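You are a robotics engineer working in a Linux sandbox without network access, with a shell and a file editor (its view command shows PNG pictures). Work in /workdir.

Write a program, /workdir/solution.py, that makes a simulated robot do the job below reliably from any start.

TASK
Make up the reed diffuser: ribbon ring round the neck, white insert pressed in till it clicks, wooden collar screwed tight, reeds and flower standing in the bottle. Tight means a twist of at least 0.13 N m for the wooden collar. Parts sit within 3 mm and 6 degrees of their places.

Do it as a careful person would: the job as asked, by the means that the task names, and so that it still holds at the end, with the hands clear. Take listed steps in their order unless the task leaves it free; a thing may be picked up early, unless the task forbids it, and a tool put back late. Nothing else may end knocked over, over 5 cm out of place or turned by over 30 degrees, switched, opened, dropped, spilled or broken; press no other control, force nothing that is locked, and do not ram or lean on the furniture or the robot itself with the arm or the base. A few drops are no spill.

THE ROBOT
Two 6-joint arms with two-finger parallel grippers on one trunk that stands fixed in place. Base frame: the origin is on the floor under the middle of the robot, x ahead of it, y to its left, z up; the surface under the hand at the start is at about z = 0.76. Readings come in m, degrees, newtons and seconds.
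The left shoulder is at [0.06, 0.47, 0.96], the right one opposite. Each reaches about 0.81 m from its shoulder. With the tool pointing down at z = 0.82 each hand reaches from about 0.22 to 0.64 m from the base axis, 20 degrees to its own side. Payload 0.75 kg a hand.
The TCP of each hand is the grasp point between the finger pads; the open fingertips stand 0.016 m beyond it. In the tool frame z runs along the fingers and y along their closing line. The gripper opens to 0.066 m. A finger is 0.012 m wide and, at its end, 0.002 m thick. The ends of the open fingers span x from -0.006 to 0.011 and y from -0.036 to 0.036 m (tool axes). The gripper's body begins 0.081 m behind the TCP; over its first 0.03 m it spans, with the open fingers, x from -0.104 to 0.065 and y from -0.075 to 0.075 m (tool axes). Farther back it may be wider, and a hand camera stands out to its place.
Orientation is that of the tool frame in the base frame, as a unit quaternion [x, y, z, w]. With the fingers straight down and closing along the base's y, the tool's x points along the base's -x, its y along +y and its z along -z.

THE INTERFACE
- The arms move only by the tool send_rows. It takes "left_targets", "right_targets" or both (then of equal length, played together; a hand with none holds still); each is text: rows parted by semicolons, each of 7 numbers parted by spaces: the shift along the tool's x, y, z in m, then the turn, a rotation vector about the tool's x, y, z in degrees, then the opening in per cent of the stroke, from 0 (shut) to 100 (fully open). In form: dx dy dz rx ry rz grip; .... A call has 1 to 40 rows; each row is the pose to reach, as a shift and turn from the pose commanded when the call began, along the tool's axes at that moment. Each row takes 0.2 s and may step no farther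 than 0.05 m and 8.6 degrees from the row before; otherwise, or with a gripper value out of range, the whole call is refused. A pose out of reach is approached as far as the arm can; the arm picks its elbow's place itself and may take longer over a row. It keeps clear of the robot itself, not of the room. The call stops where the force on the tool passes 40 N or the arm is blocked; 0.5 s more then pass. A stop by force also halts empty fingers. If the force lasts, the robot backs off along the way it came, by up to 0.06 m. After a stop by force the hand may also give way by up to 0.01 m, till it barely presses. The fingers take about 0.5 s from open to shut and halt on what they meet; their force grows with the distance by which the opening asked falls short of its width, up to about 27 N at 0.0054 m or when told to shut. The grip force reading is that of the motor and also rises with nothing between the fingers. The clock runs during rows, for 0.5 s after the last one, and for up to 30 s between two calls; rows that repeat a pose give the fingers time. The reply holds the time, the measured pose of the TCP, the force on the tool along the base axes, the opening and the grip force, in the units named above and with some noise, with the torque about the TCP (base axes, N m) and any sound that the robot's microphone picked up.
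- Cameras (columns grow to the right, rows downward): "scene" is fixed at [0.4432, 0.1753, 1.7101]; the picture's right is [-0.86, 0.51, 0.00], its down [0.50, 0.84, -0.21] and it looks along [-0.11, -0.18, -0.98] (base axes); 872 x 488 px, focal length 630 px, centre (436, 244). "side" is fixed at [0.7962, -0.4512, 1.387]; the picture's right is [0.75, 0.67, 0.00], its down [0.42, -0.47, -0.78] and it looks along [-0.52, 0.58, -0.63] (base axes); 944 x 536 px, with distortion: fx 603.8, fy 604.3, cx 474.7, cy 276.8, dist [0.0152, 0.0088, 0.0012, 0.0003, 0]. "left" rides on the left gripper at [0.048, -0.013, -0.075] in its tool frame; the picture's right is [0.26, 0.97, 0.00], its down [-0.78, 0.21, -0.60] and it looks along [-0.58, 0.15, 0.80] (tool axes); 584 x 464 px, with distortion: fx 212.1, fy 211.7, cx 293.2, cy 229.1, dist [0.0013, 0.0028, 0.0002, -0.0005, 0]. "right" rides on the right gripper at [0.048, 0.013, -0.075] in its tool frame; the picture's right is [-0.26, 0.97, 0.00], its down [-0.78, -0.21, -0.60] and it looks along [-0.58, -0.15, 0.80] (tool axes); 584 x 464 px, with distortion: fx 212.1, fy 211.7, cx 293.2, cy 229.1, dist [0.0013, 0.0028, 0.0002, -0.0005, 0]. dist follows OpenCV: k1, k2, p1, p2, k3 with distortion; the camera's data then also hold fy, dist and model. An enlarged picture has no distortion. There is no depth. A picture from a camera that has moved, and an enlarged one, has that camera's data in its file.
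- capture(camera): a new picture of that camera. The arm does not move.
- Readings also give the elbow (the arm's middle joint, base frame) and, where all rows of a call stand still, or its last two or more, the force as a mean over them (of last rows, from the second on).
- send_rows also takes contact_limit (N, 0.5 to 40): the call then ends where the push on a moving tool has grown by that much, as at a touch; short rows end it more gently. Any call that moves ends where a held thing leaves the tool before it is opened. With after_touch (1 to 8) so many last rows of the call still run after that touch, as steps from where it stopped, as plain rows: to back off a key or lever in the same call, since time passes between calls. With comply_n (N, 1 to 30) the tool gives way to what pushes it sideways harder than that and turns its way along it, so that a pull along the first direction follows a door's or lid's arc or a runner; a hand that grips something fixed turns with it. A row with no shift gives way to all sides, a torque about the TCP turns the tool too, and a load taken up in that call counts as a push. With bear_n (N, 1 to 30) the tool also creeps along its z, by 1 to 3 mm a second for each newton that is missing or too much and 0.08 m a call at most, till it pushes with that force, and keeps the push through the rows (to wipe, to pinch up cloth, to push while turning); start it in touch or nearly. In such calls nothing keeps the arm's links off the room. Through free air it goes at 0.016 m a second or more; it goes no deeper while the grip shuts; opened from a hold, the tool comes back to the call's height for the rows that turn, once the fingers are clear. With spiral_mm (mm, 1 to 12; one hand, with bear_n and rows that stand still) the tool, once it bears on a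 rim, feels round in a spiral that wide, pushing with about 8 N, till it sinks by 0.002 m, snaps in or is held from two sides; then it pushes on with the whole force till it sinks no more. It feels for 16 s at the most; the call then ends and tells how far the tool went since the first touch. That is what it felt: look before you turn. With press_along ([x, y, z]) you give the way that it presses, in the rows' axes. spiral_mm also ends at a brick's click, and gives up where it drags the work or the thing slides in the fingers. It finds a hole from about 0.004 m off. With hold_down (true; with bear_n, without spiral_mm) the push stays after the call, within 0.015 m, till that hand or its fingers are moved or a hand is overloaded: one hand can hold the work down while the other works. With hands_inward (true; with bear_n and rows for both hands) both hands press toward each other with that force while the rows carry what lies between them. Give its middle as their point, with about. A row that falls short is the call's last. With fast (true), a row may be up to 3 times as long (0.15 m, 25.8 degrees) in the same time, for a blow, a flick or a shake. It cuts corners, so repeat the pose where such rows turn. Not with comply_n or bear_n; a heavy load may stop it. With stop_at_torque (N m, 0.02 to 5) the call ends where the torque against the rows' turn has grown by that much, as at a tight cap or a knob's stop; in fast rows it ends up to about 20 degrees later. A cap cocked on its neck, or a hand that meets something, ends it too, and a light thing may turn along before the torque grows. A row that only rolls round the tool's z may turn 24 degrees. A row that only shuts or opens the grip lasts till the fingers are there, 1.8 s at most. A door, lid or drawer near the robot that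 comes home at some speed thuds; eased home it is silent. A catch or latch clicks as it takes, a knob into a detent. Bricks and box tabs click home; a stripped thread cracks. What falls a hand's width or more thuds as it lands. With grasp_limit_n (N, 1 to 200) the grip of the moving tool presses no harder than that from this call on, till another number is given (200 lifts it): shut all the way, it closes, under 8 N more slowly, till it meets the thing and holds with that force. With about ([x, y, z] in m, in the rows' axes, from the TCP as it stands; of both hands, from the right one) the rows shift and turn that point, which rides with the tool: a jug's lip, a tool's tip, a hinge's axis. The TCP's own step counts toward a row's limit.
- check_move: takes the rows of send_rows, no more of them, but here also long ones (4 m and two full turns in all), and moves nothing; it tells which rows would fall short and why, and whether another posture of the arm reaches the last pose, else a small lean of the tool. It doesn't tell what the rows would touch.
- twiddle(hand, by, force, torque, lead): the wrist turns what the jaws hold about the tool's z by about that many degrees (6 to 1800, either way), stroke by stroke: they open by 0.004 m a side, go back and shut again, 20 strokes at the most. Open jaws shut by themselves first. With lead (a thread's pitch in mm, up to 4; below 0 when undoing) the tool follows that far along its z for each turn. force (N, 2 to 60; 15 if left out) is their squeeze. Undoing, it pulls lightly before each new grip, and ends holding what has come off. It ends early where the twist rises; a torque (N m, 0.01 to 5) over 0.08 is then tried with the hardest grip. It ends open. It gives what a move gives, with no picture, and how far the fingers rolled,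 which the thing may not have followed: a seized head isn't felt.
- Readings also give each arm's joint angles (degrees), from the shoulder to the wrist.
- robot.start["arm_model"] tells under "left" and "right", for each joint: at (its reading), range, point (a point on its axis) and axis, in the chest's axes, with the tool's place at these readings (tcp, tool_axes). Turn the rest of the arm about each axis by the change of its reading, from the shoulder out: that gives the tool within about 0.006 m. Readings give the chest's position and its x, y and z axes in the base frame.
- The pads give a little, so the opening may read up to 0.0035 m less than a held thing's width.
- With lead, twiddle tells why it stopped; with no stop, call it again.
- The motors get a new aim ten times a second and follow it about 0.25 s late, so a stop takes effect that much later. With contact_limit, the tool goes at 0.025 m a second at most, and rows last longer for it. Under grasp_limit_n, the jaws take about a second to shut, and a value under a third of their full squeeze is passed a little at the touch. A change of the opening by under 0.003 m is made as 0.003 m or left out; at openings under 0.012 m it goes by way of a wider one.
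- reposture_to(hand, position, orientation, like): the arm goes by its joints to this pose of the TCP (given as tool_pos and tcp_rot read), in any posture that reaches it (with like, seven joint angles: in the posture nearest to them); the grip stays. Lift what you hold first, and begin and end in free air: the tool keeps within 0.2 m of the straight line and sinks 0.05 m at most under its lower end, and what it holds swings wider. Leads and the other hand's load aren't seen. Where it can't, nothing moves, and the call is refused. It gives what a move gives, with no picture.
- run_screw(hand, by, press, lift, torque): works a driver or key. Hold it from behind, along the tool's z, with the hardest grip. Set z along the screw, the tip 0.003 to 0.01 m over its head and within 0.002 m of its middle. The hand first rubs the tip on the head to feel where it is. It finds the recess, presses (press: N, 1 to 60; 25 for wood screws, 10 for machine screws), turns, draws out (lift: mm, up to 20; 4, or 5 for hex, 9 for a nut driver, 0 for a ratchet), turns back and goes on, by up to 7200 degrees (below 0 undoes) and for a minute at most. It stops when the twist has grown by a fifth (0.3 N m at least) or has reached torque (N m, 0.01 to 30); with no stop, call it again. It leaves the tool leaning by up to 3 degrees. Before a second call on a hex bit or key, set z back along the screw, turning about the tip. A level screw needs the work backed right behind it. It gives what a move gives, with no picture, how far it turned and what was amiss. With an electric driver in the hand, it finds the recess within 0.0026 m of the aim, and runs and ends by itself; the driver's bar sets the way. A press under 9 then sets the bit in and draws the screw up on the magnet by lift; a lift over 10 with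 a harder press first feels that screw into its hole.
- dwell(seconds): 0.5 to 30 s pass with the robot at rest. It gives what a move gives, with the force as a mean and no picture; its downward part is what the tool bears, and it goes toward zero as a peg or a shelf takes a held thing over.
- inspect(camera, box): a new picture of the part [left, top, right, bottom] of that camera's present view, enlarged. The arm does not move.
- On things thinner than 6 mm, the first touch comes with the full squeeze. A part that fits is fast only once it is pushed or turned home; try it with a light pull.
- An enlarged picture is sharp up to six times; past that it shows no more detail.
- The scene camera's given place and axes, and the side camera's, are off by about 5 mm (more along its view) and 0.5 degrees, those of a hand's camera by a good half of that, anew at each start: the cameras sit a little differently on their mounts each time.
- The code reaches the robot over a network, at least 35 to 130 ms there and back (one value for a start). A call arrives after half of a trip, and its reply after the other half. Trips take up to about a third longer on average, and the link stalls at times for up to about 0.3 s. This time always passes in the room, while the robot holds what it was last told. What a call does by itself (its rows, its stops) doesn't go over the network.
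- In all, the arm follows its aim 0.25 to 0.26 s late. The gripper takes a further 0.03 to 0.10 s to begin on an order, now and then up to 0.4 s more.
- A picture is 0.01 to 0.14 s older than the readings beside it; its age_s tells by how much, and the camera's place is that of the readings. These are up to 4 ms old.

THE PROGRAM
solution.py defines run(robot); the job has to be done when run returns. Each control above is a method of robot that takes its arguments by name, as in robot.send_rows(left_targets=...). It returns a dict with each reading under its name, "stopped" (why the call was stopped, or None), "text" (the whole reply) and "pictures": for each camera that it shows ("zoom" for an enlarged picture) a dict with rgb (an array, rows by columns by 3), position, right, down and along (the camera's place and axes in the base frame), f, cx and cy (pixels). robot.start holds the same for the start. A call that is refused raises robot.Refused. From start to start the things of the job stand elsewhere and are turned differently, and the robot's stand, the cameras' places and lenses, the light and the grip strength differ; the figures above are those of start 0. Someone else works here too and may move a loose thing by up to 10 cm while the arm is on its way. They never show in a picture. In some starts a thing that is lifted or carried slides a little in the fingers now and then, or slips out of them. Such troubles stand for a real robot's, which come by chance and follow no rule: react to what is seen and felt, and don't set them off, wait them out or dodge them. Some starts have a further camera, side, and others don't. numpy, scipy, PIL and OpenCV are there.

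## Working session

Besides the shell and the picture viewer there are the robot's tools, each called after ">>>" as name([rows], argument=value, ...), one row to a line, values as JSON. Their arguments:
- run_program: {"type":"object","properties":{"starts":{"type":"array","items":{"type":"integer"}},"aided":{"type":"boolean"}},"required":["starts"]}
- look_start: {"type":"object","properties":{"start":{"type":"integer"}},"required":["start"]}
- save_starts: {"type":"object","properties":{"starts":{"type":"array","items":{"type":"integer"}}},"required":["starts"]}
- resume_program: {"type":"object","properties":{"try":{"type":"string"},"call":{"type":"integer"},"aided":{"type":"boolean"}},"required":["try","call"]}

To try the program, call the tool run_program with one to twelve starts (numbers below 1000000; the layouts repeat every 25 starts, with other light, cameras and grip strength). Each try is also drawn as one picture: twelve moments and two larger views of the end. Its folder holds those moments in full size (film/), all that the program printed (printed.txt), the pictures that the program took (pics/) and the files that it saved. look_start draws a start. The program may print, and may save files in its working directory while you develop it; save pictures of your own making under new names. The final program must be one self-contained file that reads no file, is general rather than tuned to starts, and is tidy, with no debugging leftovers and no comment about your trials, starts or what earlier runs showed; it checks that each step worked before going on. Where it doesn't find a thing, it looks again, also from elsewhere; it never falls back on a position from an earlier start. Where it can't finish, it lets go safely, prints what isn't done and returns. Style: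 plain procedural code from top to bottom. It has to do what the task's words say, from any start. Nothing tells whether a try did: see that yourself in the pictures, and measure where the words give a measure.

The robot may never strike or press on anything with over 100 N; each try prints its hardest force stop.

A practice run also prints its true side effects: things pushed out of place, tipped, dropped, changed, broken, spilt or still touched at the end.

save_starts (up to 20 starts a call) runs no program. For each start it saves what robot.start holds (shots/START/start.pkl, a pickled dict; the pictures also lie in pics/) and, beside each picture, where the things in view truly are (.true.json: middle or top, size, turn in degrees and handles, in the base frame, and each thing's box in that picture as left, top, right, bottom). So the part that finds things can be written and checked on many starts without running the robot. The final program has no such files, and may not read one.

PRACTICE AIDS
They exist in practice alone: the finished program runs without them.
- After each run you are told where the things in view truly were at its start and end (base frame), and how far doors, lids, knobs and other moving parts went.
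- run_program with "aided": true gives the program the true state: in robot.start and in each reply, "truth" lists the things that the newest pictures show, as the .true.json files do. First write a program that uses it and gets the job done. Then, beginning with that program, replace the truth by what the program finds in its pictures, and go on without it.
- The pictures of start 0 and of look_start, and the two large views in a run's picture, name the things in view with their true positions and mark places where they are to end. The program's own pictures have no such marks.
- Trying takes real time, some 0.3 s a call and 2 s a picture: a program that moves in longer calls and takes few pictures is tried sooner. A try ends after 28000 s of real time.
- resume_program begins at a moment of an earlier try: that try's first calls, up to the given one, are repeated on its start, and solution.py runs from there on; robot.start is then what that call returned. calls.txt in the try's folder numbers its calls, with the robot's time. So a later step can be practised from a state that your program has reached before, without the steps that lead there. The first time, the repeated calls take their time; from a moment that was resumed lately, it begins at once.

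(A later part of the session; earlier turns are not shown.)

```bash
cd /workdir && cat src/p3_arm.py src/p4_plan.py
```

```text
# ---------------------------------------------------------------- the arms

UPPER_ARM, FOREARM, HAND = np.array([0.0595, 0, 0.3]), 0.3, 0.1997
STROKE, FINGERTIP = 0.066, 0.016
# The joint ranges in use keep the elbow and the wrist away from their straight positions.
LOWEST, HIGHEST = np.array([-170, -80, 22, -170, 20, -170]), np.array([170, 68, 150, 170, 118, 170])
RAISE = np.array([0, -1.0, 0, 0, 0, 0])
# An arm's errors, by their usual size: joint offsets, lean and shift of its foot, shift and turn of its camera.
ARM_ERRORS = np.array([2.0, 1.2, 1.2, 3.0, 2.0, 2.5] + [0.008] * 2 + [0.003] * 3 + [0.0025] * 3 + [0.005] * 3)
NO_ERRORS = 0 * ARM_ERRORS


def make_arm(start, side):
    sign = 1 if side == "right" else -1
    arm = Record(side=side, mirror=np.array([sign, 1, 1, sign, 1, sign]), errors=NO_ERRORS.copy(),
                 shoulder=np.array([0.06, -0.47 * sign, 0.96]), grip=100.0, load=None, adrift=True)
    take_readings(arm, start)
    eye, axes = camera_frame(start["pictures"][side])
    arm.mount = (eye - arm.read_place) @ arm.read_axes, arm.read_axes.T @ axes
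    arm.aim = arm.joints
    return arm


def camera_frame(picture):
    axes = np.stack([picture["right"], picture["down"], picture["along"]], axis=1)
    return np.asarray(picture["position"]), Rotation.from_matrix(axes).as_matrix()


def take_readings(arm, reply):
    arm.joints = np.delete(reply[arm.side + "_joint angles"], 2)
    arm.read_place = np.array(reply[arm.side + "_tool_pos"])
    arm.read_axes = Rotation.from_quat(reply[arm.side + "_tcp_rot"]).as_matrix()
    arm.opening = reply[arm.side + "_opening"]
    arm.force = np.array(reply[arm.side + "_wrist_force"])


def links(arm, joints, errors=None):
    """Elbow, wrist, TCP and tool axes for joint readings, with the arm's known errors."""
    errors = arm.errors if errors is None else errors
    q = np.moveaxis((joints + errors[:6]) * arm.mirror, -1, 0)
    foot = spin([errors[6], errors[7], 0]) @ turn(2, q[0])
    fore = foot @ turn(1, q[1] + q[2])
    axes = fore @ turn(2, q[3]) @ turn(1, q[4]) @ turn(2, q[5])
    elbow = arm.shoulder + errors[8:11] + foot @ turn(1, q[1]) @ UPPER_ARM
    wrist = elbow + FOREARM * fore[..., 2]
    return elbow, wrist, wrist + HAND * axes[..., 2], axes


def joints_for(arm, place, axes):
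    """Joint readings that put the tool truly at these poses; nan where they are out of reach."""
    lean = spin([arm.errors[6], arm.errors[7], 0])
    wrist = (place - HAND * axes[..., 2] - arm.shoulder - arm.errors[8:11]) @ lean
    upper, crook = norm(UPPER_ARM), np.degrees(np.arctan2(UPPER_ARM[0], UPPER_ARM[2]))
    cosine = (norm(wrist) ** 2 - upper ** 2 - FOREARM ** 2) / (2 * upper * FOREARM)
    bend = np.arccos(np.where(np.abs(cosine) < 1, cosine, np.nan))
    rise = np.arctan2(norm(wrist[..., :2]), wrist[..., 2]) - np.arctan2(FOREARM * np.sin(bend), upper + FOREARM * cosine)
    q0, q1, q2 = heading(wrist), np.degrees(rise) - crook, np.degrees(bend) + crook
    m = np.swapaxes(lean @ turn(2, q0) @ turn(1, q1 + q2), -1, -2) @ axes
    hand = np.degrees([np.arctan2(m[..., 1, 2], m[..., 0, 2]), np.arccos(np.clip(m[..., 2, 2], -1, 1)),
                       np.arctan2(m[..., 2, 1], -m[..., 2, 0])])
    return np.stack([q0, q1, q2, *hand], axis=-1) * arm.mirror - arm.errors[:6]


def range_left(joints):
    """Degrees to the nearest end of a joint's range; below 0 where a posture can't be taken."""
    return np.nan_to_num(np.minimum(joints - LOWEST, HIGHEST - joints).min(axis=-1), nan=-99)


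def tool_axes(bearing, lean, roll=0.0):
    """Tool axes with the fingers down, then leaning toward a bearing; at roll 180 the camera is on top."""
    return turn(2, bearing) @ turn(1, 180 - np.asarray(lean, float)) @ turn(2, roll)


def true_frame(arm, joints, place, axes, errors):
    """Where a frame that rides on the tool truly is, when it reads as place and axes."""
    read_place, read_axes = links(arm, joints, NO_ERRORS)[2:]
    true_place, true_axes = links(arm, joints, errors)[2:]
    change = true_axes @ np.swapaxes(read_axes, -1, -2)
    return true_place + (change @ (place - read_place)[..., None])[..., 0], change @ axes


def tool_pose(arm):
    return true_frame(arm, arm.joints, arm.read_place, arm.read_axes, arm.errors)


def camera_on_tool(arm, place, axes, errors):
    return place + axes @ (arm.mount[0] + errors[11:14]), axes @ spin(errors[14:17]) @ arm.mount[1]


def exact_joints(arm):
    """The joint readings, refined by the finer reading of the tool's pose."""
    joints = joints_for(arm, *tool_pose(arm))
    return joints if np.all(np.abs(joints - arm.joints) < 1) else arm.joints


def carried(arm, pose=None):
    """The thing in a hand, in the base frame."""
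    place, axes = pose or tool_pose(arm)
    return Record(name=arm.load.name, place=place + axes @ arm.load.place, axes=axes @ arm.load.axes)


def hold(arm, thing):
    place, axes = tool_pose(arm)
    arm.load = Record(name=thing.name, place=(thing.place - place) @ axes, axes=axes.T @ thing.axes)


# ---------------------------------------------------------------- moving

def note_reply(cell, arm, reply):
    """Take a reply's readings. A stop leaves the commanded pose unknown."""
    for each in cell.arms:
        take_readings(each, reply)
    cell.clicked |= "snap" in reply["text"] or "click" in reply["text"]
    if reply["stopped"]:
        arm.aim, arm.adrift = arm.joints, True
    dbg_reply(cell, arm, reply)  #DBG
    return reply


def send(cell, arm, path, **options):
    """Play a list of joint postures, one for each row."""
    for first in range(0, len(path), 40):
        part = np.array(path[first:first + 40], float)
        origin, frame = links(arm, arm.aim, NO_ERRORS)[2:]
        places, axes = links(arm, part, NO_ERRORS)[2:]
        rows = np.c_[(places - origin) @ frame, Rotation.from_matrix(frame.T @ axes).as_rotvec(degrees=True),
                     np.full(len(part), arm.grip)]
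        text = ";".join(" ".join(f"{value:.6f}" for value in row) for row in rows)
        reply = cell.robot.send_rows(**{arm.side + "_targets": text}, **options)
        arm.aim = part[-1]
        if note_reply(cell, arm, reply)["stopped"]:
            break
    return reply


def paced(arm, corners, pace=1.0):
    """Rows along a joint path that ease in and out at each corner."""
    rows = []
    for a, b in zip(corners, corners[1:]):
        fine = line(a, b, 60)
        places, axes = links(arm, fine, NO_ERRORS)[2:]
        turns = np.degrees(Rotation.from_matrix(np.swapaxes(axes[:-1], 1, 2) @ axes[1:]).magnitude())
        effort = np.max([norm(np.diff(places, axis=0)) / 0.042, turns / 8, np.abs(np.diff(fine, axis=0)).max(1) / 10], 0)
        effort = np.r_[0, np.cumsum(effort + 1e-9)] / pace
        speeds = np.array([0.4])
        while speeds.sum() < effort[-1]:
            count = np.arange(1, len(speeds) + 2)
            speeds = np.minimum(1, 0.4 * np.minimum(count, count[::-1]))
        shares = np.interp(np.cumsum(speeds) / speeds.sum() * effort[-1], effort, np.linspace(0, 1, 60))
        rows += [a + share * (b - a) for share in shares]
    return rows


def follow(cell, arm, path, **options):
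    reply = send(cell, arm, path, **options)
    if reply["stopped"]:
        raise RuntimeError(f"the {arm.side} hand was {reply['stopped']}")


def shift_joints(cell, arm, change, pace=0.6):
    follow(cell, arm, paced(arm, [arm.aim, arm.aim + change], pace))


def straight(arm, shift, step):
    """The rows that shift the commanded pose along a straight line, as far as it is in reach."""
    place, axes = links(arm, arm.aim)[2:]
    path = joints_for(arm, line(place, place + shift, int(norm(shift) / step) + 2)[1:], axes)
    return path[np.cumprod(range_left(path) > -4, dtype=bool)]


def slide(cell, arm, shift, step=0.012):
    path = straight(arm, shift, step)
    if len(path):
        follow(cell, arm, path)


def anchor(cell, arm):
    """Give the arm an absolute command in free air, so that its commanded pose is known again."""
    place, axes = links(arm, arm.aim, NO_ERRORS)[2:]
    try:
        reply = cell.robot.reposture_to(hand=arm.side, position=place.tolist(), like=np.insert(arm.aim, 2, 0).tolist(),
                                        orientation=Rotation.from_matrix(axes).as_quat().tolist())
    except cell.robot.Refused:
        return
    arm.adrift = False
    note_reply(cell, arm, reply)


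def set_grip(cell, arm, width, force=200):
    arm.grip = float(np.clip(100 * width / STROKE, 0, 100))
    send(cell, arm, [arm.aim], grasp_limit_n=force)


def landing(arm, joints, point, height):
    """The posture in which the shoulder alone has brought a point of the tool to a height."""
    for _ in range(4):
        places, axes = links(arm, np.array([joints, joints + RAISE]))[2:]
        here, above = (places + axes @ point)[:, 2]
        joints = joints + RAISE * (height - here) / (above - here)
    return joints


def point_at(arm, joints, point):
    place, axes = links(arm, joints)[2:]
    return place + axes @ point


def point_now(arm, point):
    return point_at(arm, exact_joints(arm), point)


def stroke(cell, arm, change, moving):
    """Correct some joints by backing them off and bringing them in from the same side as always.

    Friction makes small moves erratic, but a stroke of a few degrees always ends equally short.
    """
    back = np.array([2.0, 2.5, 3.5, 2.0, 2.0, 2.0]) * moving
    heights = links(arm, arm.aim + np.eye(6))[2][:, 2] - links(arm, arm.aim)[2][2]
    back *= np.where(heights > 0.0005, 1, -1)
    goal = arm.aim + change
    out = paced(arm, [arm.aim, goal + back], 2.0 if np.abs(change).max() < 1 and moving[1] == 0 else 1.0)
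    follow(cell, arm, out + out[-1:] + ([goal + back / 2] if moving[:3].any() else []) + [goal])


def line_up(cell, arm, point, place, axes, tolerance, skew=1.5):
    """Set the joints so that lowering the shoulder alone brings the tool to axes and its point to place."""
    goal, hover = joints_for(arm, place - axes @ point, axes), point_now(arm, point)[2]
    if range_left(goal) < -6:
        raise RuntimeError(f"the {arm.side} hand can't reach far enough")
    for attempt in range(30):
        now = exact_joints(arm)
        joints = landing(arm, now, point, place[2])
        miss = place - point_at(arm, joints, point)
        twist = np.degrees(Rotation.from_matrix(axes @ links(arm, joints)[3].T).as_rotvec())
        askew = norm(twist * [1, 1, 0.3]) > skew * (1 + attempt / 10)
        dbg("   line_up", np.round(miss * 1000, 1), np.round(twist, 1))  #DBG
        if norm(miss) < tolerance * (1 + attempt / 30) and not askew:
            return
        if askew or norm(miss) > 0.004:
            moving = np.array([1, 0, 1, 1, 1, 1])
            after = now + (goal - joints) * moving
            if point_at(arm, after, point)[2] < hover - 0.002:
                after, moving[1] = landing(arm, after, point, hover), 1
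            stroke(cell, arm, after - now, moving)
        else:
            used = np.eye(6)[[1, 3, 4]]
            slopes = point_at(arm, joints + used, point) - point_at(arm, joints, point)
            change = np.linalg.solve(slopes @ slopes.T + 1e-7 * np.eye(3), slopes @ miss) @ used
            moving = np.array([0, 0, 0, 1, 1, 0])
            stroke(cell, arm, change * moving * (0.4 + 0.6 * ramp(norm(miss), 0.001, 0.003)), moving)
    raise RuntimeError(f"the {arm.side} hand doesn't settle")


def lower(cell, arm, point, height, slack=0.0015):
    """Lower a point of the tool to a height with the shoulder alone, which keeps it on a true arc.

    The shoulder sags below its aim by the same angle all the way, until something bears the hand;
    then it eases off. Gives by how much the point has stayed too high.
    """
    joints = exact_joints(arm)
    free = (joints - arm.aim)[1] - 1.5
    for _ in range(25):
        here = point_at(arm, joints, point)[2]
        if here < height + slack:
            break
        drop = max(0.9 * (here - height) - 0.005, min(0.7 * (here - height), 0.004), 0.0015)
        change = landing(arm, joints, point, here - drop) - joints
        shift_joints(cell, arm, change, 0.4)
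        before, joints = joints, exact_joints(arm)
        sag = (joints - arm.aim)[1]
        if (joints - before)[1] > 0.6 * change[1]:
            free = max(free, sag)
        if sag < free - 1.2:
            dbg("   borne", round(free, 2), round(sag, 2), round((point_at(arm, joints, point)[2] - height) * 1000, 1))  #DBG
            shift_joints(cell, arm, RAISE * (free - sag + 0.2))
            break
    return point_at(arm, joints, point)[2] - height


def trail(arm, point):
    """How far a point of the tool is above where it is commanded."""
    return point_now(arm, point)[2] - point_at(arm, arm.aim, point)[2]


def shift_aim(cell, arm, point, rise):
    follow(cell, arm, [landing(arm, arm.aim, point, point_at(arm, arm.aim, point)[2] + rise)] * 2)


def sink(cell, arm, point, height):
    """Lower a point of the tool by its last millimetres, pressing with a few newtons at most on what it meets."""
    free = trail(arm, point)
    while point_now(arm, point)[2] > height + 0.0004 and trail(arm, point) < free + 0.0035:
        shift_aim(cell, arm, point, -np.clip(0.5 * (point_now(arm, point)[2] - height), 0.0009, 0.0018))
        dbg("   creep", np.round((point_now(arm, point)[2] - height) * 1000, 1))  #DBG
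    shift_aim(cell, arm, point, max(trail(arm, point) - free, 0) + 0.001)


def feel_down(cell, arm, point, height, step):
    """Lower a point of the tool in short steps. Gives whether it got to the height without being borne on the way."""
    free = [trail(arm, point)]
    while point_now(arm, point)[2] > height + step / 2:
        before = point_now(arm, point)[2]
        shift_aim(cell, arm, point, -step)
        dbg("   feel", np.round(1000 * np.array([point_now(arm, point)[2] - TABLE, trail(arm, point), np.median(free)]), 1), arm.force[2])  #DBG
        if trail(arm, point) > np.median(free) + 0.005 + step:
            return False
        if point_now(arm, point)[2] < before - 0.6 * step:
            free.append(trail(arm, point))
    return True


def swivel(cell, arm, point, place, tolerance=0.002):
    """Bring a point of the tool toward a place with the waist alone, which leaves its height as it is."""
    way = unit(point_at(arm, arm.joints + np.eye(6)[0], point) - point_at(arm, arm.joints, point))
    for _ in range(4):
        miss = (place - point_now(arm, point)) @ way
        if abs(miss) < tolerance:
            break
        degrees = np.degrees(miss / norm((place - arm.shoulder)[:2]))
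        follow(cell, arm, list(line(arm.aim, arm.aim + np.eye(6)[0] * degrees, 7)[1:]))


def wrist_turn(cell, arm, point, rotation, shift):
    """Turn the tool about one of its points and shift that sideways, with the waist and the wrist. Its height follows."""
    joints, used = exact_joints(arm), 0.1 * np.eye(6)[[0, 3, 4, 5]]
    moves = (point_at(arm, joints + used, point) - point_at(arm, joints, point))[:, :2]
    turns = Rotation.from_matrix(links(arm, joints + used)[3] @ links(arm, joints)[3].T).as_rotvec()
    weights = np.array([1, 1, 0.03, 0.03, 0.01])
    change = np.linalg.lstsq((np.c_[moves, turns] * weights).T, np.r_[shift[:2], rotation] * weights, rcond=None)[0] @ used
    follow(cell, arm, list(line(arm.aim, arm.aim + change, 6)[1:]))


def advance(cell, arm, point, place, axes):
    """Bring a point of the tool straight to a place, in short steps that each make up for the last one's miss."""
    for stop in list(line(point_now(arm, point), place, 7)[1:]) + [place]:
        change = joints_for(arm, stop - axes @ point, axes) - exact_joints(arm)
        if not np.all(np.abs(change) < 15):
            raise RuntimeError(f"the {arm.side} hand can't reach far enough")
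        follow(cell, arm, list(line(arm.aim, arm.aim + change, 3)[1:]))
        dbg("   advance", np.round((point_now(arm, point) - stop) * 1000, 1))  #DBG


def raised(arm, joints, height):
    """The posture in which the shoulder alone has lifted the TCP by a height."""
    return landing(arm, joints, 0 * Z, links(arm, joints)[2][2] + height)


def lift(cell, arm, height):
    joints = exact_joints(arm)
    shift_joints(cell, arm, raised(arm, joints, height + 0.015) - joints, 0.6)


# ---------------------------------------------------------------- keeping clear

# Everything is modelled as beads: rows of x, y, z and radius.
BENCH_FRONT, BENCH_TOP = 0.185, 0.84


def beads(points, radius):
    points = np.atleast_2d(points)
    return np.c_[points, np.broadcast_to(radius, len(points))]


def box_beads(low, high, radius):
    inset = 0.75 * radius
    spans = [np.linspace(a + inset, b - inset, int((b - a - 2 * inset) / (1.4 * radius)) + 2) for a, b in zip(low, high)]
    return beads(np.stack(np.meshgrid(*spans), axis=-1).reshape(-1, 3), radius)


def placed(shape, place, axes):
    return np.c_[place + shape[:, :3] @ axes.T, shape[:, 3]]


GRIPPER_BODY = np.vstack([
    box_beads([-0.033, -0.075, -0.122], [0.029, 0.075, -0.083], 0.016),
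    beads([[x, y, z] for x, z in ((-0.100, -0.115), (-0.076, -0.127), (-0.050, -0.124)) for y in (-0.009, 0.009)], 0.017),
    beads([[0.053, y, -0.084] for y in (-0.013, 0.013)], 0.013),
    beads(line(-0.145 * Z, -0.205 * Z, 3), 0.042)])
# A finger's sections along the tool's z: z, least and most x, thickness.
FINGER = [(0.0135, -0.006, 0.006, 0.004), (0.008, -0.007, 0.008, 0.006), (0.001, -0.009, 0.011, 0.009),
          (-0.009, -0.013, 0.015, 0.014), (-0.022, -0.018, 0.020, 0.020), (-0.040, -0.025, 0.027, 0.028),
          (-0.064, -0.028, 0.030, 0.032)]
SHAPES = {
    "ring": np.vstack([beads(circle(0.017, 0.0045, 14), 0.005), beads(BOW[1::4], 0.006)]),
    "insert": np.vstack([beads(circle(0.008, 0.008, 8), 0.006), beads(circle(0.006, 0.005, 6), 0.006)]),
    "collar": np.vstack([beads(circle(0.013, z, 10), 0.008) for z in (0.006, 0.018)]),
    "bottle": np.vstack([beads(line(0.018 * Z, 0.076 * Z, 6), 0.0255), beads(line(0.095 * Z, 0.110 * Z, 3), 0.015)]),
    "neck": beads(line(0.095 * Z, 0.112 * Z, 4), 0.0135),
    "block": box_beads(-BLOCK / 2 * [1, 1, 0], BLOCK * [0.5, 0.5, 1], 0.015),
    "reed": beads(line(0 * Z, REED * Z, 22), 0.003),
    "flower": np.vstack([beads(line(0 * Z, STEM * Z, 22), 0.003), beads((STEM + HEAD / 2) * Z, 0.022)]),
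    "reeds": beads(line(0.135 * Z, 0.172 * Z, 4), np.linspace(0.012, 0.025, 4)),
    "bag": beads(line(0.07 * Z, 0.27 * Z, 6), 0.075),
}


def finger_beads(opening):
    return np.array([(x, side * (opening + thick) / 2, z, thick / 2) for z, least, most, thick in FINGER for side in (-1, 1)
                     for x in np.linspace(least + thick / 2, most - thick / 2, 3)])


def hand_beads(opening, load=None):
    shape = [finger_beads(opening), GRIPPER_BODY]
    if load is not None:
        shape.append(placed(SHAPES[load.name], load.place, load.axes))
    return np.vstack(shape)


def arm_beads(arm, joints, hand):
    """Bead centres of the whole arm for a batch of postures, and their radii."""
    elbow, wrist, place, axes = links(arm, joints)
    shares = np.linspace(0, 1, 7)[:, None]
    centres = np.concatenate([place[:, None] + hand[:, :3] @ np.swapaxes(axes, 1, 2),
                              wrist[:, None] + shares * (elbow - wrist)[:, None],
                              elbow[:, None] + shares[1:4] * (arm.shoulder - elbow)[:, None]], axis=1)
    return centres, np.r_[hand[:, 3], np.full(7, 0.036), np.full(3, 0.045)]


def arm_now(arm, load=None):
    centres, radii = arm_beads(arm, arm.joints[None], hand_beads(arm.opening, load))
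    return np.c_[centres[0], radii]


def other_arm(cell, arm):
    return cell.arms[arm is cell.arms[0]]


def thing_beads(things):
    return np.vstack([placed(SHAPES[thing.name], thing.place, thing.axes) for thing in things] + [beads(-Z, 0)])


def obstacles(cell, arm, but=(), other=True):
    """The beads of all things that an arm has to keep clear of, with the other arm's if asked."""
    things, second = thing_beads([thing for key, thing in cell.things.items() if key not in but]), other_arm(cell, arm)
    return np.vstack([things, arm_now(second, second.load)]) if other else things


def clearance(arm, joints, hand, avoid, spare=0.0, table=True):
    """The least gap between the arm and the room for each posture; the fingers may be spare nearer the table."""
    gaps = np.full(len(joints), -1.0)
    usable = np.flatnonzero(range_left(joints) > -8)
    for first in range(0, len(usable), 60):
        batch = usable[first:first + 60]
        centres, radii = arm_beads(arm, joints[batch], hand)
        flat, others = (centres.reshape(-1, 3) - arm.shoulder).astype(np.float32), (avoid[:, :3] - arm.shoulder).astype(np.float32)
        squares = np.sum(flat ** 2, axis=1)[:, None] + np.sum(others ** 2, axis=1) - 2 * flat @ others.T
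        things = (np.sqrt(np.abs(squares)) - avoid[:, 3].astype(np.float32)).min(axis=1).reshape(len(batch), -1)
        top = centres[..., 2] - TABLE + spare * np.r_[hand[:, 2] > -0.03, np.zeros(10)] + (not table)
        bench = np.maximum(centres[..., 0] - BENCH_FRONT, centres[..., 2] - BENCH_TOP)
        gaps[batch] = (np.minimum(np.minimum(things, top), bench) - radii).min(axis=1)
    return gaps


def path_is_clear(arm, corners, hand, avoid, margin, end_gaps):
    """Whether a joint path keeps the margin, or nearly the gaps that its ends have, and a carried bottle upright."""
    path = np.vstack([line(a, b, int(np.abs(b - a).max() / 2) + 2) for a, b in zip(corners, corners[1:])])
    places, axes = links(arm, path)[2:]
    if arm.load and arm.load.name == "bottle" and angle_between(axes @ arm.load.axes[:, 2], Z).max() > 12:
        return False
    gone = np.r_[0, np.cumsum(norm(np.diff(places, axis=0)))]
    needed = np.minimum(margin, np.minimum(end_gaps[0] + 0.15 * gone, end_gaps[1] + 0.15 * (gone[-1] - gone))) - 0.003
    return all(np.all(clearance(arm, path[k::4], hand, avoid) >= needed[k::4]) for k in (2, 0, 1, 3))


def travel(cell, arm, goal, margin=0.03, pace=1.0, but=()):
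    """Move to a posture along a clear path: straight in the joints if it can be, else by raised corners."""
    hand, avoid = hand_beads(arm.opening, arm.load), obstacles(cell, arm, but)
    end_gaps = clearance(arm, np.array([arm.aim, goal]), hand, avoid)
    if arm.adrift and end_gaps[0] > 0.025:
        anchor(cell, arm)
    ends = np.array([arm.aim, goal])
    for attempt in range(150):
        corners = ends
        if attempt:
            size = min(6 + 1.5 * attempt, 60)
            change = size * (RAISE * cell.random.uniform(0, 1, (2, 1)) + cell.random.normal(0, min(0.03 * attempt, 0.4), (2, 6)))
            corners = np.insert(ends, 1, np.clip(ends + change, LOWEST, HIGHEST), axis=0)
        if path_is_clear(arm, corners, hand, avoid, margin * (1 - attempt / 400), end_gaps):
            for index in (2, 1)[:len(corners) - 2]:
                shorter = np.delete(corners, index, axis=0)
                if path_is_clear(arm, shorter, hand, avoid, margin, end_gaps):
                    corners = shorter
            dbg("   travel", arm.side, attempt, len(corners), np.round(goal), np.round(end_gaps, 3))  #DBG
            return follow(cell, arm, paced(arm, corners, pace))
    raise RuntimeError(f"the {arm.side} arm finds no clear path")


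def rest_posture(arm):
    return joints_for(arm, np.array([0.33, 1.06 * arm.shoulder[1], 1.12]), tool_axes(0, 20))


def park(cell, arm):
    if np.abs(arm.aim - rest_posture(arm)).max() > 8:
        travel(cell, arm, rest_posture(arm))
```

```bash
cd /workdir && cat src/p5_map.py
```

```text
# ---------------------------------------------------------------- looking, and calibrating by what is seen

SCENE_ERRORS = np.array([0.005, 0.005, 0.008, 0.008, 0.008, 0.008])
GOOD_MATCH = {"ring": 0.6, "insert": 0.75, "collar": 0.7, "bottle": 0.5, "block": 0.45}
LANDMARKS = ("ring", "insert", "collar", "bottle")


def scene_pose(cell, errors):
    eye, axes = camera_frame(cell.cameras["scene"])
    return eye + errors[:3], spin(errors[3:]) @ axes


def lens(cell, arm, pose=None):
    """The geometry of a hand's camera, or with no arm the scene camera's, without a picture."""
    picture = cell.cameras[arm.side if arm else "scene"]
    eye, axes = camera_on_tool(arm, *(pose or tool_pose(arm)), arm.errors) if arm else scene_pose(cell, cell.scene_errors)
    return Record(eye=eye, axes=axes, focal=np.full(2, picture["f"]), centre=np.array([picture["cx"], picture["cy"]]),
                  size=np.array(picture["rgb"].shape[1::-1]))


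def look(cell, arm=None, points=None, spare=0.0):
    """A view from a hand's camera or the scene camera, enlarged to show some points if they are given."""
    camera, wide = arm.side if arm else "scene", lens(cell, arm)
    box = None
    if points is not None:
        points = np.atleast_2d(points)
        pixels = np.clip(project(wide, points), 0, wide.size)
        half = np.ptp(pixels, axis=0) / 2 + spare * wide.focal / norm(points - wide.eye).min()
        half = wide.size * np.clip(np.max(half / wide.size), 1 / 12, 0.5)
        middle = np.clip((pixels.min(axis=0) + pixels.max(axis=0)) / 2, half, wide.size - half)
        box = [int(round(value)) for value in np.r_[middle - half, middle + half]] if half[0] < 0.45 * wide.size[0] else None
    if box:
        picture = cell.robot.inspect(camera=camera, box=box)["pictures"]["zoom"]
    else:
        picture = cell.robot.capture(camera=camera)["pictures"][camera]
    if arm:
        eye, axes = camera_frame(picture)
        arm.read_axes = axes @ arm.mount[1].T
        arm.read_place = eye - arm.read_axes @ arm.mount[0]
        wide = lens(cell, arm)
    view = make_view(picture, wide.eye, wide.axes)
    view.arm = arm
    view.screens = np.vstack([placed(finger_beads(each.opening), *tool_pose(each)) if each is arm else arm_now(each)
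                              for each in cell.arms])
    dbg_look(cell, view)  #DBG
    return view


def refit(cell, view, thing, screens=(), **options):
    """Fit a thing in a view, leaving out what the arms and the given things hide."""
    screens = np.vstack([view.screens, thing_beads(screens)])
    found = fit(view, thing, hidden=lambda points: behind(view.eye, points, screens), **options)
    found.good = found.match >= GOOD_MATCH[thing.name] and found.count >= 25
    dbg_fit(cell, view, found)  #DBG
    return found


def others_than(cell, name):
    held = [carried(arm) for arm in cell.arms if arm.load is not None]
    return [thing for thing in list(cell.things.values()) + held if thing.name not in (name, "bag", "reed", "reeds", "flower")]


def face_bow(view, ring):
    """Turn a fitted ring so that its bow lies on its -y side."""
    yaws = np.arange(0, 360, 5)
    bows = BOW @ np.swapaxes(turn(2, yaws), 1, 2)
    shown = ~crosses((view.eye - ring.place) @ ring.axes, bows.reshape(-1, 3), [(0.021, 0, 0.009)], np.inf)
    rgb = sample(view.image, project(view, ring.place + bows @ ring.axes.T))
    pink = ramp(rgb @ PINK / np.maximum(rgb[..., 1], 0.1), 0.15, 0.5) - 0.3
    ring.axes = ring.axes @ turn(2, yaws[np.argmax(np.sum(pink * shown.reshape(pink.shape), axis=1))])
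    return ring


def locate(cell, view, name, near, radius, lean=1.0):
    """A thing's pose within radius of a place, and at about its height, or None."""
    size = radius + (0.09 if name == "block" else 0.045)
    screens = others_than(cell, name) if lean < 2 else ()
    for guess in spot(view, name, table_grid(near[:2] - size, near[:2] + size), near[2]):
        if np.abs(guess.place - near)[:2].max() < radius:
            found = refit(cell, view, guess, screens, reach=0.006, lean=lean)
            if found.count:
                found = refit(cell, view, Record(name=name, place=found.place, axes=turn(2, heading(found.axes[:, 0]))),
                              screens, reach=0.0025, lean=lean)
            if found.good and abs(found.place[2] - near[2]) < 0.02 + 0.1 * norm(found.place - view.eye):
                return face_bow(view, found) if name == "ring" else found
    return None


def on_table(view, found, base=TABLE):
    """A fitted thing, set upright and slid along its line of sight to stand on the table, or at another height."""
    middle = 0.5 * (BLOCK[2] if found.name == "block" else STACK[found.name][-1][2])
    sight = found.place + middle * found.axes[:, 2] - view.eye
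    place = view.eye + sight * (base + middle - view.eye[2]) / sight[2] - middle * Z
    return Record(name=found.name, place=place, axes=turn(2, heading(found.axes[:, 0])))


def add_sighting(cell, view, found, thing):
    """Keep where a camera saw the middle of a thing, for the calibration."""
    middle = 0.5 * STACK[thing.name][-1][2]
    local = (found.place + middle * found.axes[:, 2] - view.eye) @ view.axes
    pixel = norm(local) / view.focal[0]
    deep = norm(local) * (0.004 + 0.6 * pixel / (2 * STACK[thing.name][0][0]))
    spread = np.eye(3) * (0.0005 ** 2 + (0.4 * pixel) ** 2) + np.outer(unit(local), unit(local)) * deep ** 2
    arm = view.arm
    cell.sightings.append(Record(arm=arm, thing=thing, middle=middle, local=local,
                                 weight=np.linalg.cholesky(np.linalg.inv(spread * (4 if thing.name == "bottle" else 1))).T,
                                 reading=(arm.joints, arm.read_place, arm.read_axes) if arm else None))


def calibrate(cell):
    """Find the errors of the arms and cameras, and the places of things, that agree best with all sightings."""
    things = list({id(seen.thing): seen.thing for seen in cell.sightings}.values())
    spreads = np.r_[ARM_ERRORS, ARM_ERRORS, SCENE_ERRORS]
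    groups = []
    for index, arm in enumerate(cell.arms + [None]):
        own = [seen for seen in cell.sightings if seen.arm is arm]
        if own:
            groups.append(Record(
                arm=arm, errors=slice(index * len(ARM_ERRORS), (index + 1) * len(ARM_ERRORS)),
                which=[[id(thing) for thing in things].index(id(seen.thing)) for seen in own],
                height=np.array([seen.thing.place[2] + seen.middle for seen in own]),
                local=np.array([seen.local for seen in own]), weight=np.array([seen.weight for seen in own]),
                reading=[np.array(part) for part in zip(*[seen.reading for seen in own])] if arm else None))

    def misfit(values):
        errors, places = values[:len(spreads)] * spreads, values[len(spreads):].reshape(-1, 2) * 0.01
        parts = [values[:len(spreads)]]
        for group in groups:
            own = errors[group.errors]
            eye, axes = camera_on_tool(group.arm, *true_frame(group.arm, *group.reading, own), own) if group.arm \
                else scene_pose(cell, own)
            local = ((np.c_[places[group.which], group.height] - eye)[:, None] @ axes)[:, 0]
            off = (group.weight @ (local - group.local)[..., None])[..., 0]
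            size = np.maximum(norm(off), 1e-6)[:, None]
            parts.append((off / size * np.sqrt(np.log1p((size / softness) ** 2)) * softness).ravel())
        return np.concatenate(parts)

    values = np.r_[np.r_[cell.arms[0].errors, cell.arms[1].errors, cell.scene_errors] / spreads,
                   np.ravel([thing.place[:2] for thing in things]) / 0.01]
    for softness in (12, 2.5):
        values = least_squares(misfit, values, max_nfev=12).x
    errors = values[:len(spreads)] * spreads
    cell.arms[0].errors, cell.arms[1].errors, cell.scene_errors = np.split(errors, [len(ARM_ERRORS), 2 * len(ARM_ERRORS)])
    for thing, place in zip(things, values[len(spreads):].reshape(-1, 2) * 0.01):
        thing.place = np.r_[place, thing.place[2]]
    dbg_calibration(cell, misfit(values)[len(spreads):].reshape(-1, 3))  #DBG


def set_thing(cell, thing):
    """Put a thing on the map. The bottle takes along what is fitted to it, and the block the reeds in its holes."""
    cell.things[thing.name] = thing
    if thing.name == "bottle":
        for name in cell.fitted:
            cell.things[name] = Record(name=name, place=thing.place + SEAT[name] * Z, axes=np.eye(3))
    if thing.name == "block":
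        for index, hole in enumerate(REED_HOLES):
            cell.things.pop(index, None)
            if index in thing.full:
                cell.things[index] = Record(name="reed", place=thing.place + thing.axes @ hole + 0.004 * Z, axes=np.eye(3))


def full_holes(cell, view, block):
    """The holes of the block in which a reed stands, or may stand unseen."""
    full = []
    for index, hole in enumerate(REED_HOLES):
        a, b = block.place + block.axes @ hole + np.outer([0.05, REED], Z)
        points = line(a, b, 12)
        shown = ~behind(view.eye, points, view.screens) & in_view(view, project(view, points))
        if shown.mean() < 0.5 or trace(view, "reed", a, b, 0.003, 0.006).match > 0.3:
            full.append(index)
    return full


def locate_stick(cell, arm, view, name):
    """A stick that lies on the table, sought in a wide view and checked in an enlarged one; None if there is none."""
    for guess in spot_sticks(view, name, table_grid((0.1, -0.52), (0.8, 0.48))):
        found = refit_stick(look(cell, arm, along(guess, [0, STEM + HEAD]), 0.035), guess, 0.015)
        if found:
            return found
    return None


def note_bag(cell, view):
    """The gift bag is the one tall thing near the work; its teal bow gives it away."""
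    pixels = project(view, cell.bag_grid)
    rgb = sample(view.image, pixels)
    cell.bag_votes += [(rgb[..., 2] > 1.5 * rgb[..., 0] + 0.08) & (rgb[..., 1] > 1.3 * rgb[..., 0]), in_view(view, pixels)]
    score = cv2.blur(cell.bag_votes[0] / (cell.bag_votes[1] + 0.5), (7, 7))
    if score.max() > 0.2:
        place = cell.bag_grid.reshape(-1, 3)[np.argmax(score)]
        cell.things["bag"] = Record(name="bag", place=np.array([place[0] + 0.03, place[1], TABLE]), axes=np.eye(3))


def find_round_or_block(cell, arm, view, name, base=TABLE):
    """A thing that stands at a height, sought in a wide view and fitted in an enlarged one; None if there is none."""
    for guess in spot(view, name, table_grid(), base):
        if name in HOLE and "bottle" in cell.things and behind(view.eye, guess.place[None], beads(along(cell.things["bottle"], 0.11), 0.02))[0]:
            continue
        top = {"bottle": 0.1, "block": REED}.get(name, 0) * Z
        close = look(cell, arm, guess.place + [0 * Z, top], 0.09 if name == "block" else 0.05)
        seen = locate(cell, close, name, guess.place, 0.012, lean=2.0)
        if seen:
            found = on_table(close, seen, base)
            if name == "block":
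                found.full = full_holes(cell, close, found)
            elif not cell.calibrated:
                add_sighting(cell, close, seen, found)
            return found
    return None


def survey(cell, names, arm=None):
    """Look for things all over the table, from the scene camera or a hand's, and map them. Gives those not found."""
    view, missing = look(cell, arm), []
    for name in names:
        known = cell.things.pop(name, None)
        found = locate_stick(cell, arm, view, name) if name in BARE else find_round_or_block(cell, arm, view, name)
        for part in ("collar", "ring"):
            if name == "bottle" and not found and part in cell.fitted:
                found = find_round_or_block(cell, arm, view, part, TABLE + SEAT[part])
                found = found and Record(name=name, place=found.place - SEAT[part] * Z, axes=np.eye(3))
        if found:
            set_thing(cell, known if name in STACK and known and norm(found.place - known.place) < 0.003 else found)
        else:
            missing.append(name)
        dbg("   survey", name, found and found.place, found and getattr(found, "full", ""))  #DBG
    return missing


def viewpoints(cell, arm, targets, count):
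    """Postures high over the table, as unlike each other as can be, from which a hand's camera sees the targets."""
    random, tries = cell.random, 1500
    place = np.c_[random.uniform(0.2, 0.48, tries), targets[:, 1].mean() + random.uniform(-0.3, 0.3, tries),
                  random.uniform(1.0, 1.14, tries)]
    over = random.random(tries) < 0.4
    axes = tool_axes(heading(place - arm.shoulder) + random.uniform(-45, 45, tries),
                     np.where(over, random.uniform(25, 85, tries), random.uniform(0, 40, tries)),
                     180 * over + random.uniform(-80, 80, tries))
    joints = joints_for(arm, place, axes)
    joints = joints[(range_left(joints) > 4) & (np.abs(joints[:, 3]) < 90)][:400]
    hand = hand_beads(arm.opening, arm.load)
    centres, _ = arm_beads(arm, joints, hand)
    joints = joints[(clearance(arm, joints, hand, obstacles(cell, arm)) > 0.055) & (centres[..., 0].max(axis=1) < 0.56)]
    seen = []
    for pose in zip(*links(arm, joints)[2:]):
        view = lens(cell, arm, pose)
        free = ~behind(view.eye, targets, placed(finger_beads(arm.opening) + [0, 0, 0, 0.008], *pose))
        seen.append(np.sum(free & in_view(view, project(view, targets), 50) & (ray(view, project(view, targets))[:, 2] < -0.55)))
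    joints = joints[np.array(seen) >= min(np.percentile(seen, 70), 3)]
    scale = np.array([2, 2, 2, 1, 1.5, 0.6])
    chosen = [joints[np.argmin(norm((joints - arm.joints) * scale))]]
    while len(chosen) < count:
        chosen.append(joints[np.argmax(norm((joints[:, None] - np.array(chosen)) * scale).min(axis=1))])
    return sorted(chosen, key=lambda posture: posture[5])


def calibrate_arm(cell, arm):
    """Look at the mapped parts from several postures and learn where this arm and its camera truly are."""
    names = [name for name in LANDMARKS if name in cell.things]
    for joints in viewpoints(cell, arm, np.array([cell.things[name].place for name in names]), 7):
        travel(cell, arm, joints, margin=0.05)
        view = look(cell, arm)
        note_bag(cell, view)
        for name in names:
            thing = cell.things[name]
            if in_view(view, project(view, thing.place), 15):
                found = locate(cell, view, name, thing.place, 0.06, lean=3.0)
                if found:
                    add_sighting(cell, view, found, thing)
        calibrate(cell)
    park(cell, arm)


def search(cell, names):
    """Map things afresh: from the scene camera, and what that doesn't find from the hands' cameras. Gives the lost ones."""
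    for arm in cell.arms:
        park(cell, arm)
    missing = survey(cell, names)
    for arm in [arm for arm in cell.arms if arm.load is None]:
        targets = np.array([[x, y * np.sign(arm.shoulder[1]), TABLE] for x in (0.3, 0.5) for y in (0, 0.25)])
        for joints in viewpoints(cell, arm, targets, 3) if missing else ():
            if missing:
                travel(cell, arm, joints, margin=0.05)
                missing = survey(cell, missing, arm)
        park(cell, arm)
    return missing


def make_cell(robot):
    grid = table_grid((0.45, -0.45), (0.85, 0.45))[::6, ::6] + 0.99 * Z
    return Record(robot=robot, cameras=robot.start["pictures"], arms=[make_arm(robot.start, side) for side in ("left", "right")],
                  random=np.random.default_rng(0), things={}, fitted=[], sightings=[], scene_errors=np.zeros(6),
                  calibrated=False, clicked=False, screwed=0, reeds=0, lean=0 * Z, bag_grid=grid, bag_votes=np.zeros((2,) + grid.shape[:2]))


def get_ready(cell):
    """Clear the scene camera's view, calibrate both arms and map the table."""
    for arm in cell.arms:
        slide(cell, arm, max(1.12 - arm.read_place[2], 0) * Z, 0.03)
        travel(cell, arm, rest_posture(arm))
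    note_bag(cell, look(cell))
    survey(cell, LANDMARKS + ("block",))
    for arm in cell.arms:
        calibrate_arm(cell, arm)
    cell.calibrated = True
    missing = search(cell, ("bottle", "ring", "insert", "collar", "block", "flower"))
    if "bottle" in missing:
        raise RuntimeError("the bottle isn't to be seen")
    cell.reeds = sum(thing.name == "reed" for thing in cell.things.values())
```

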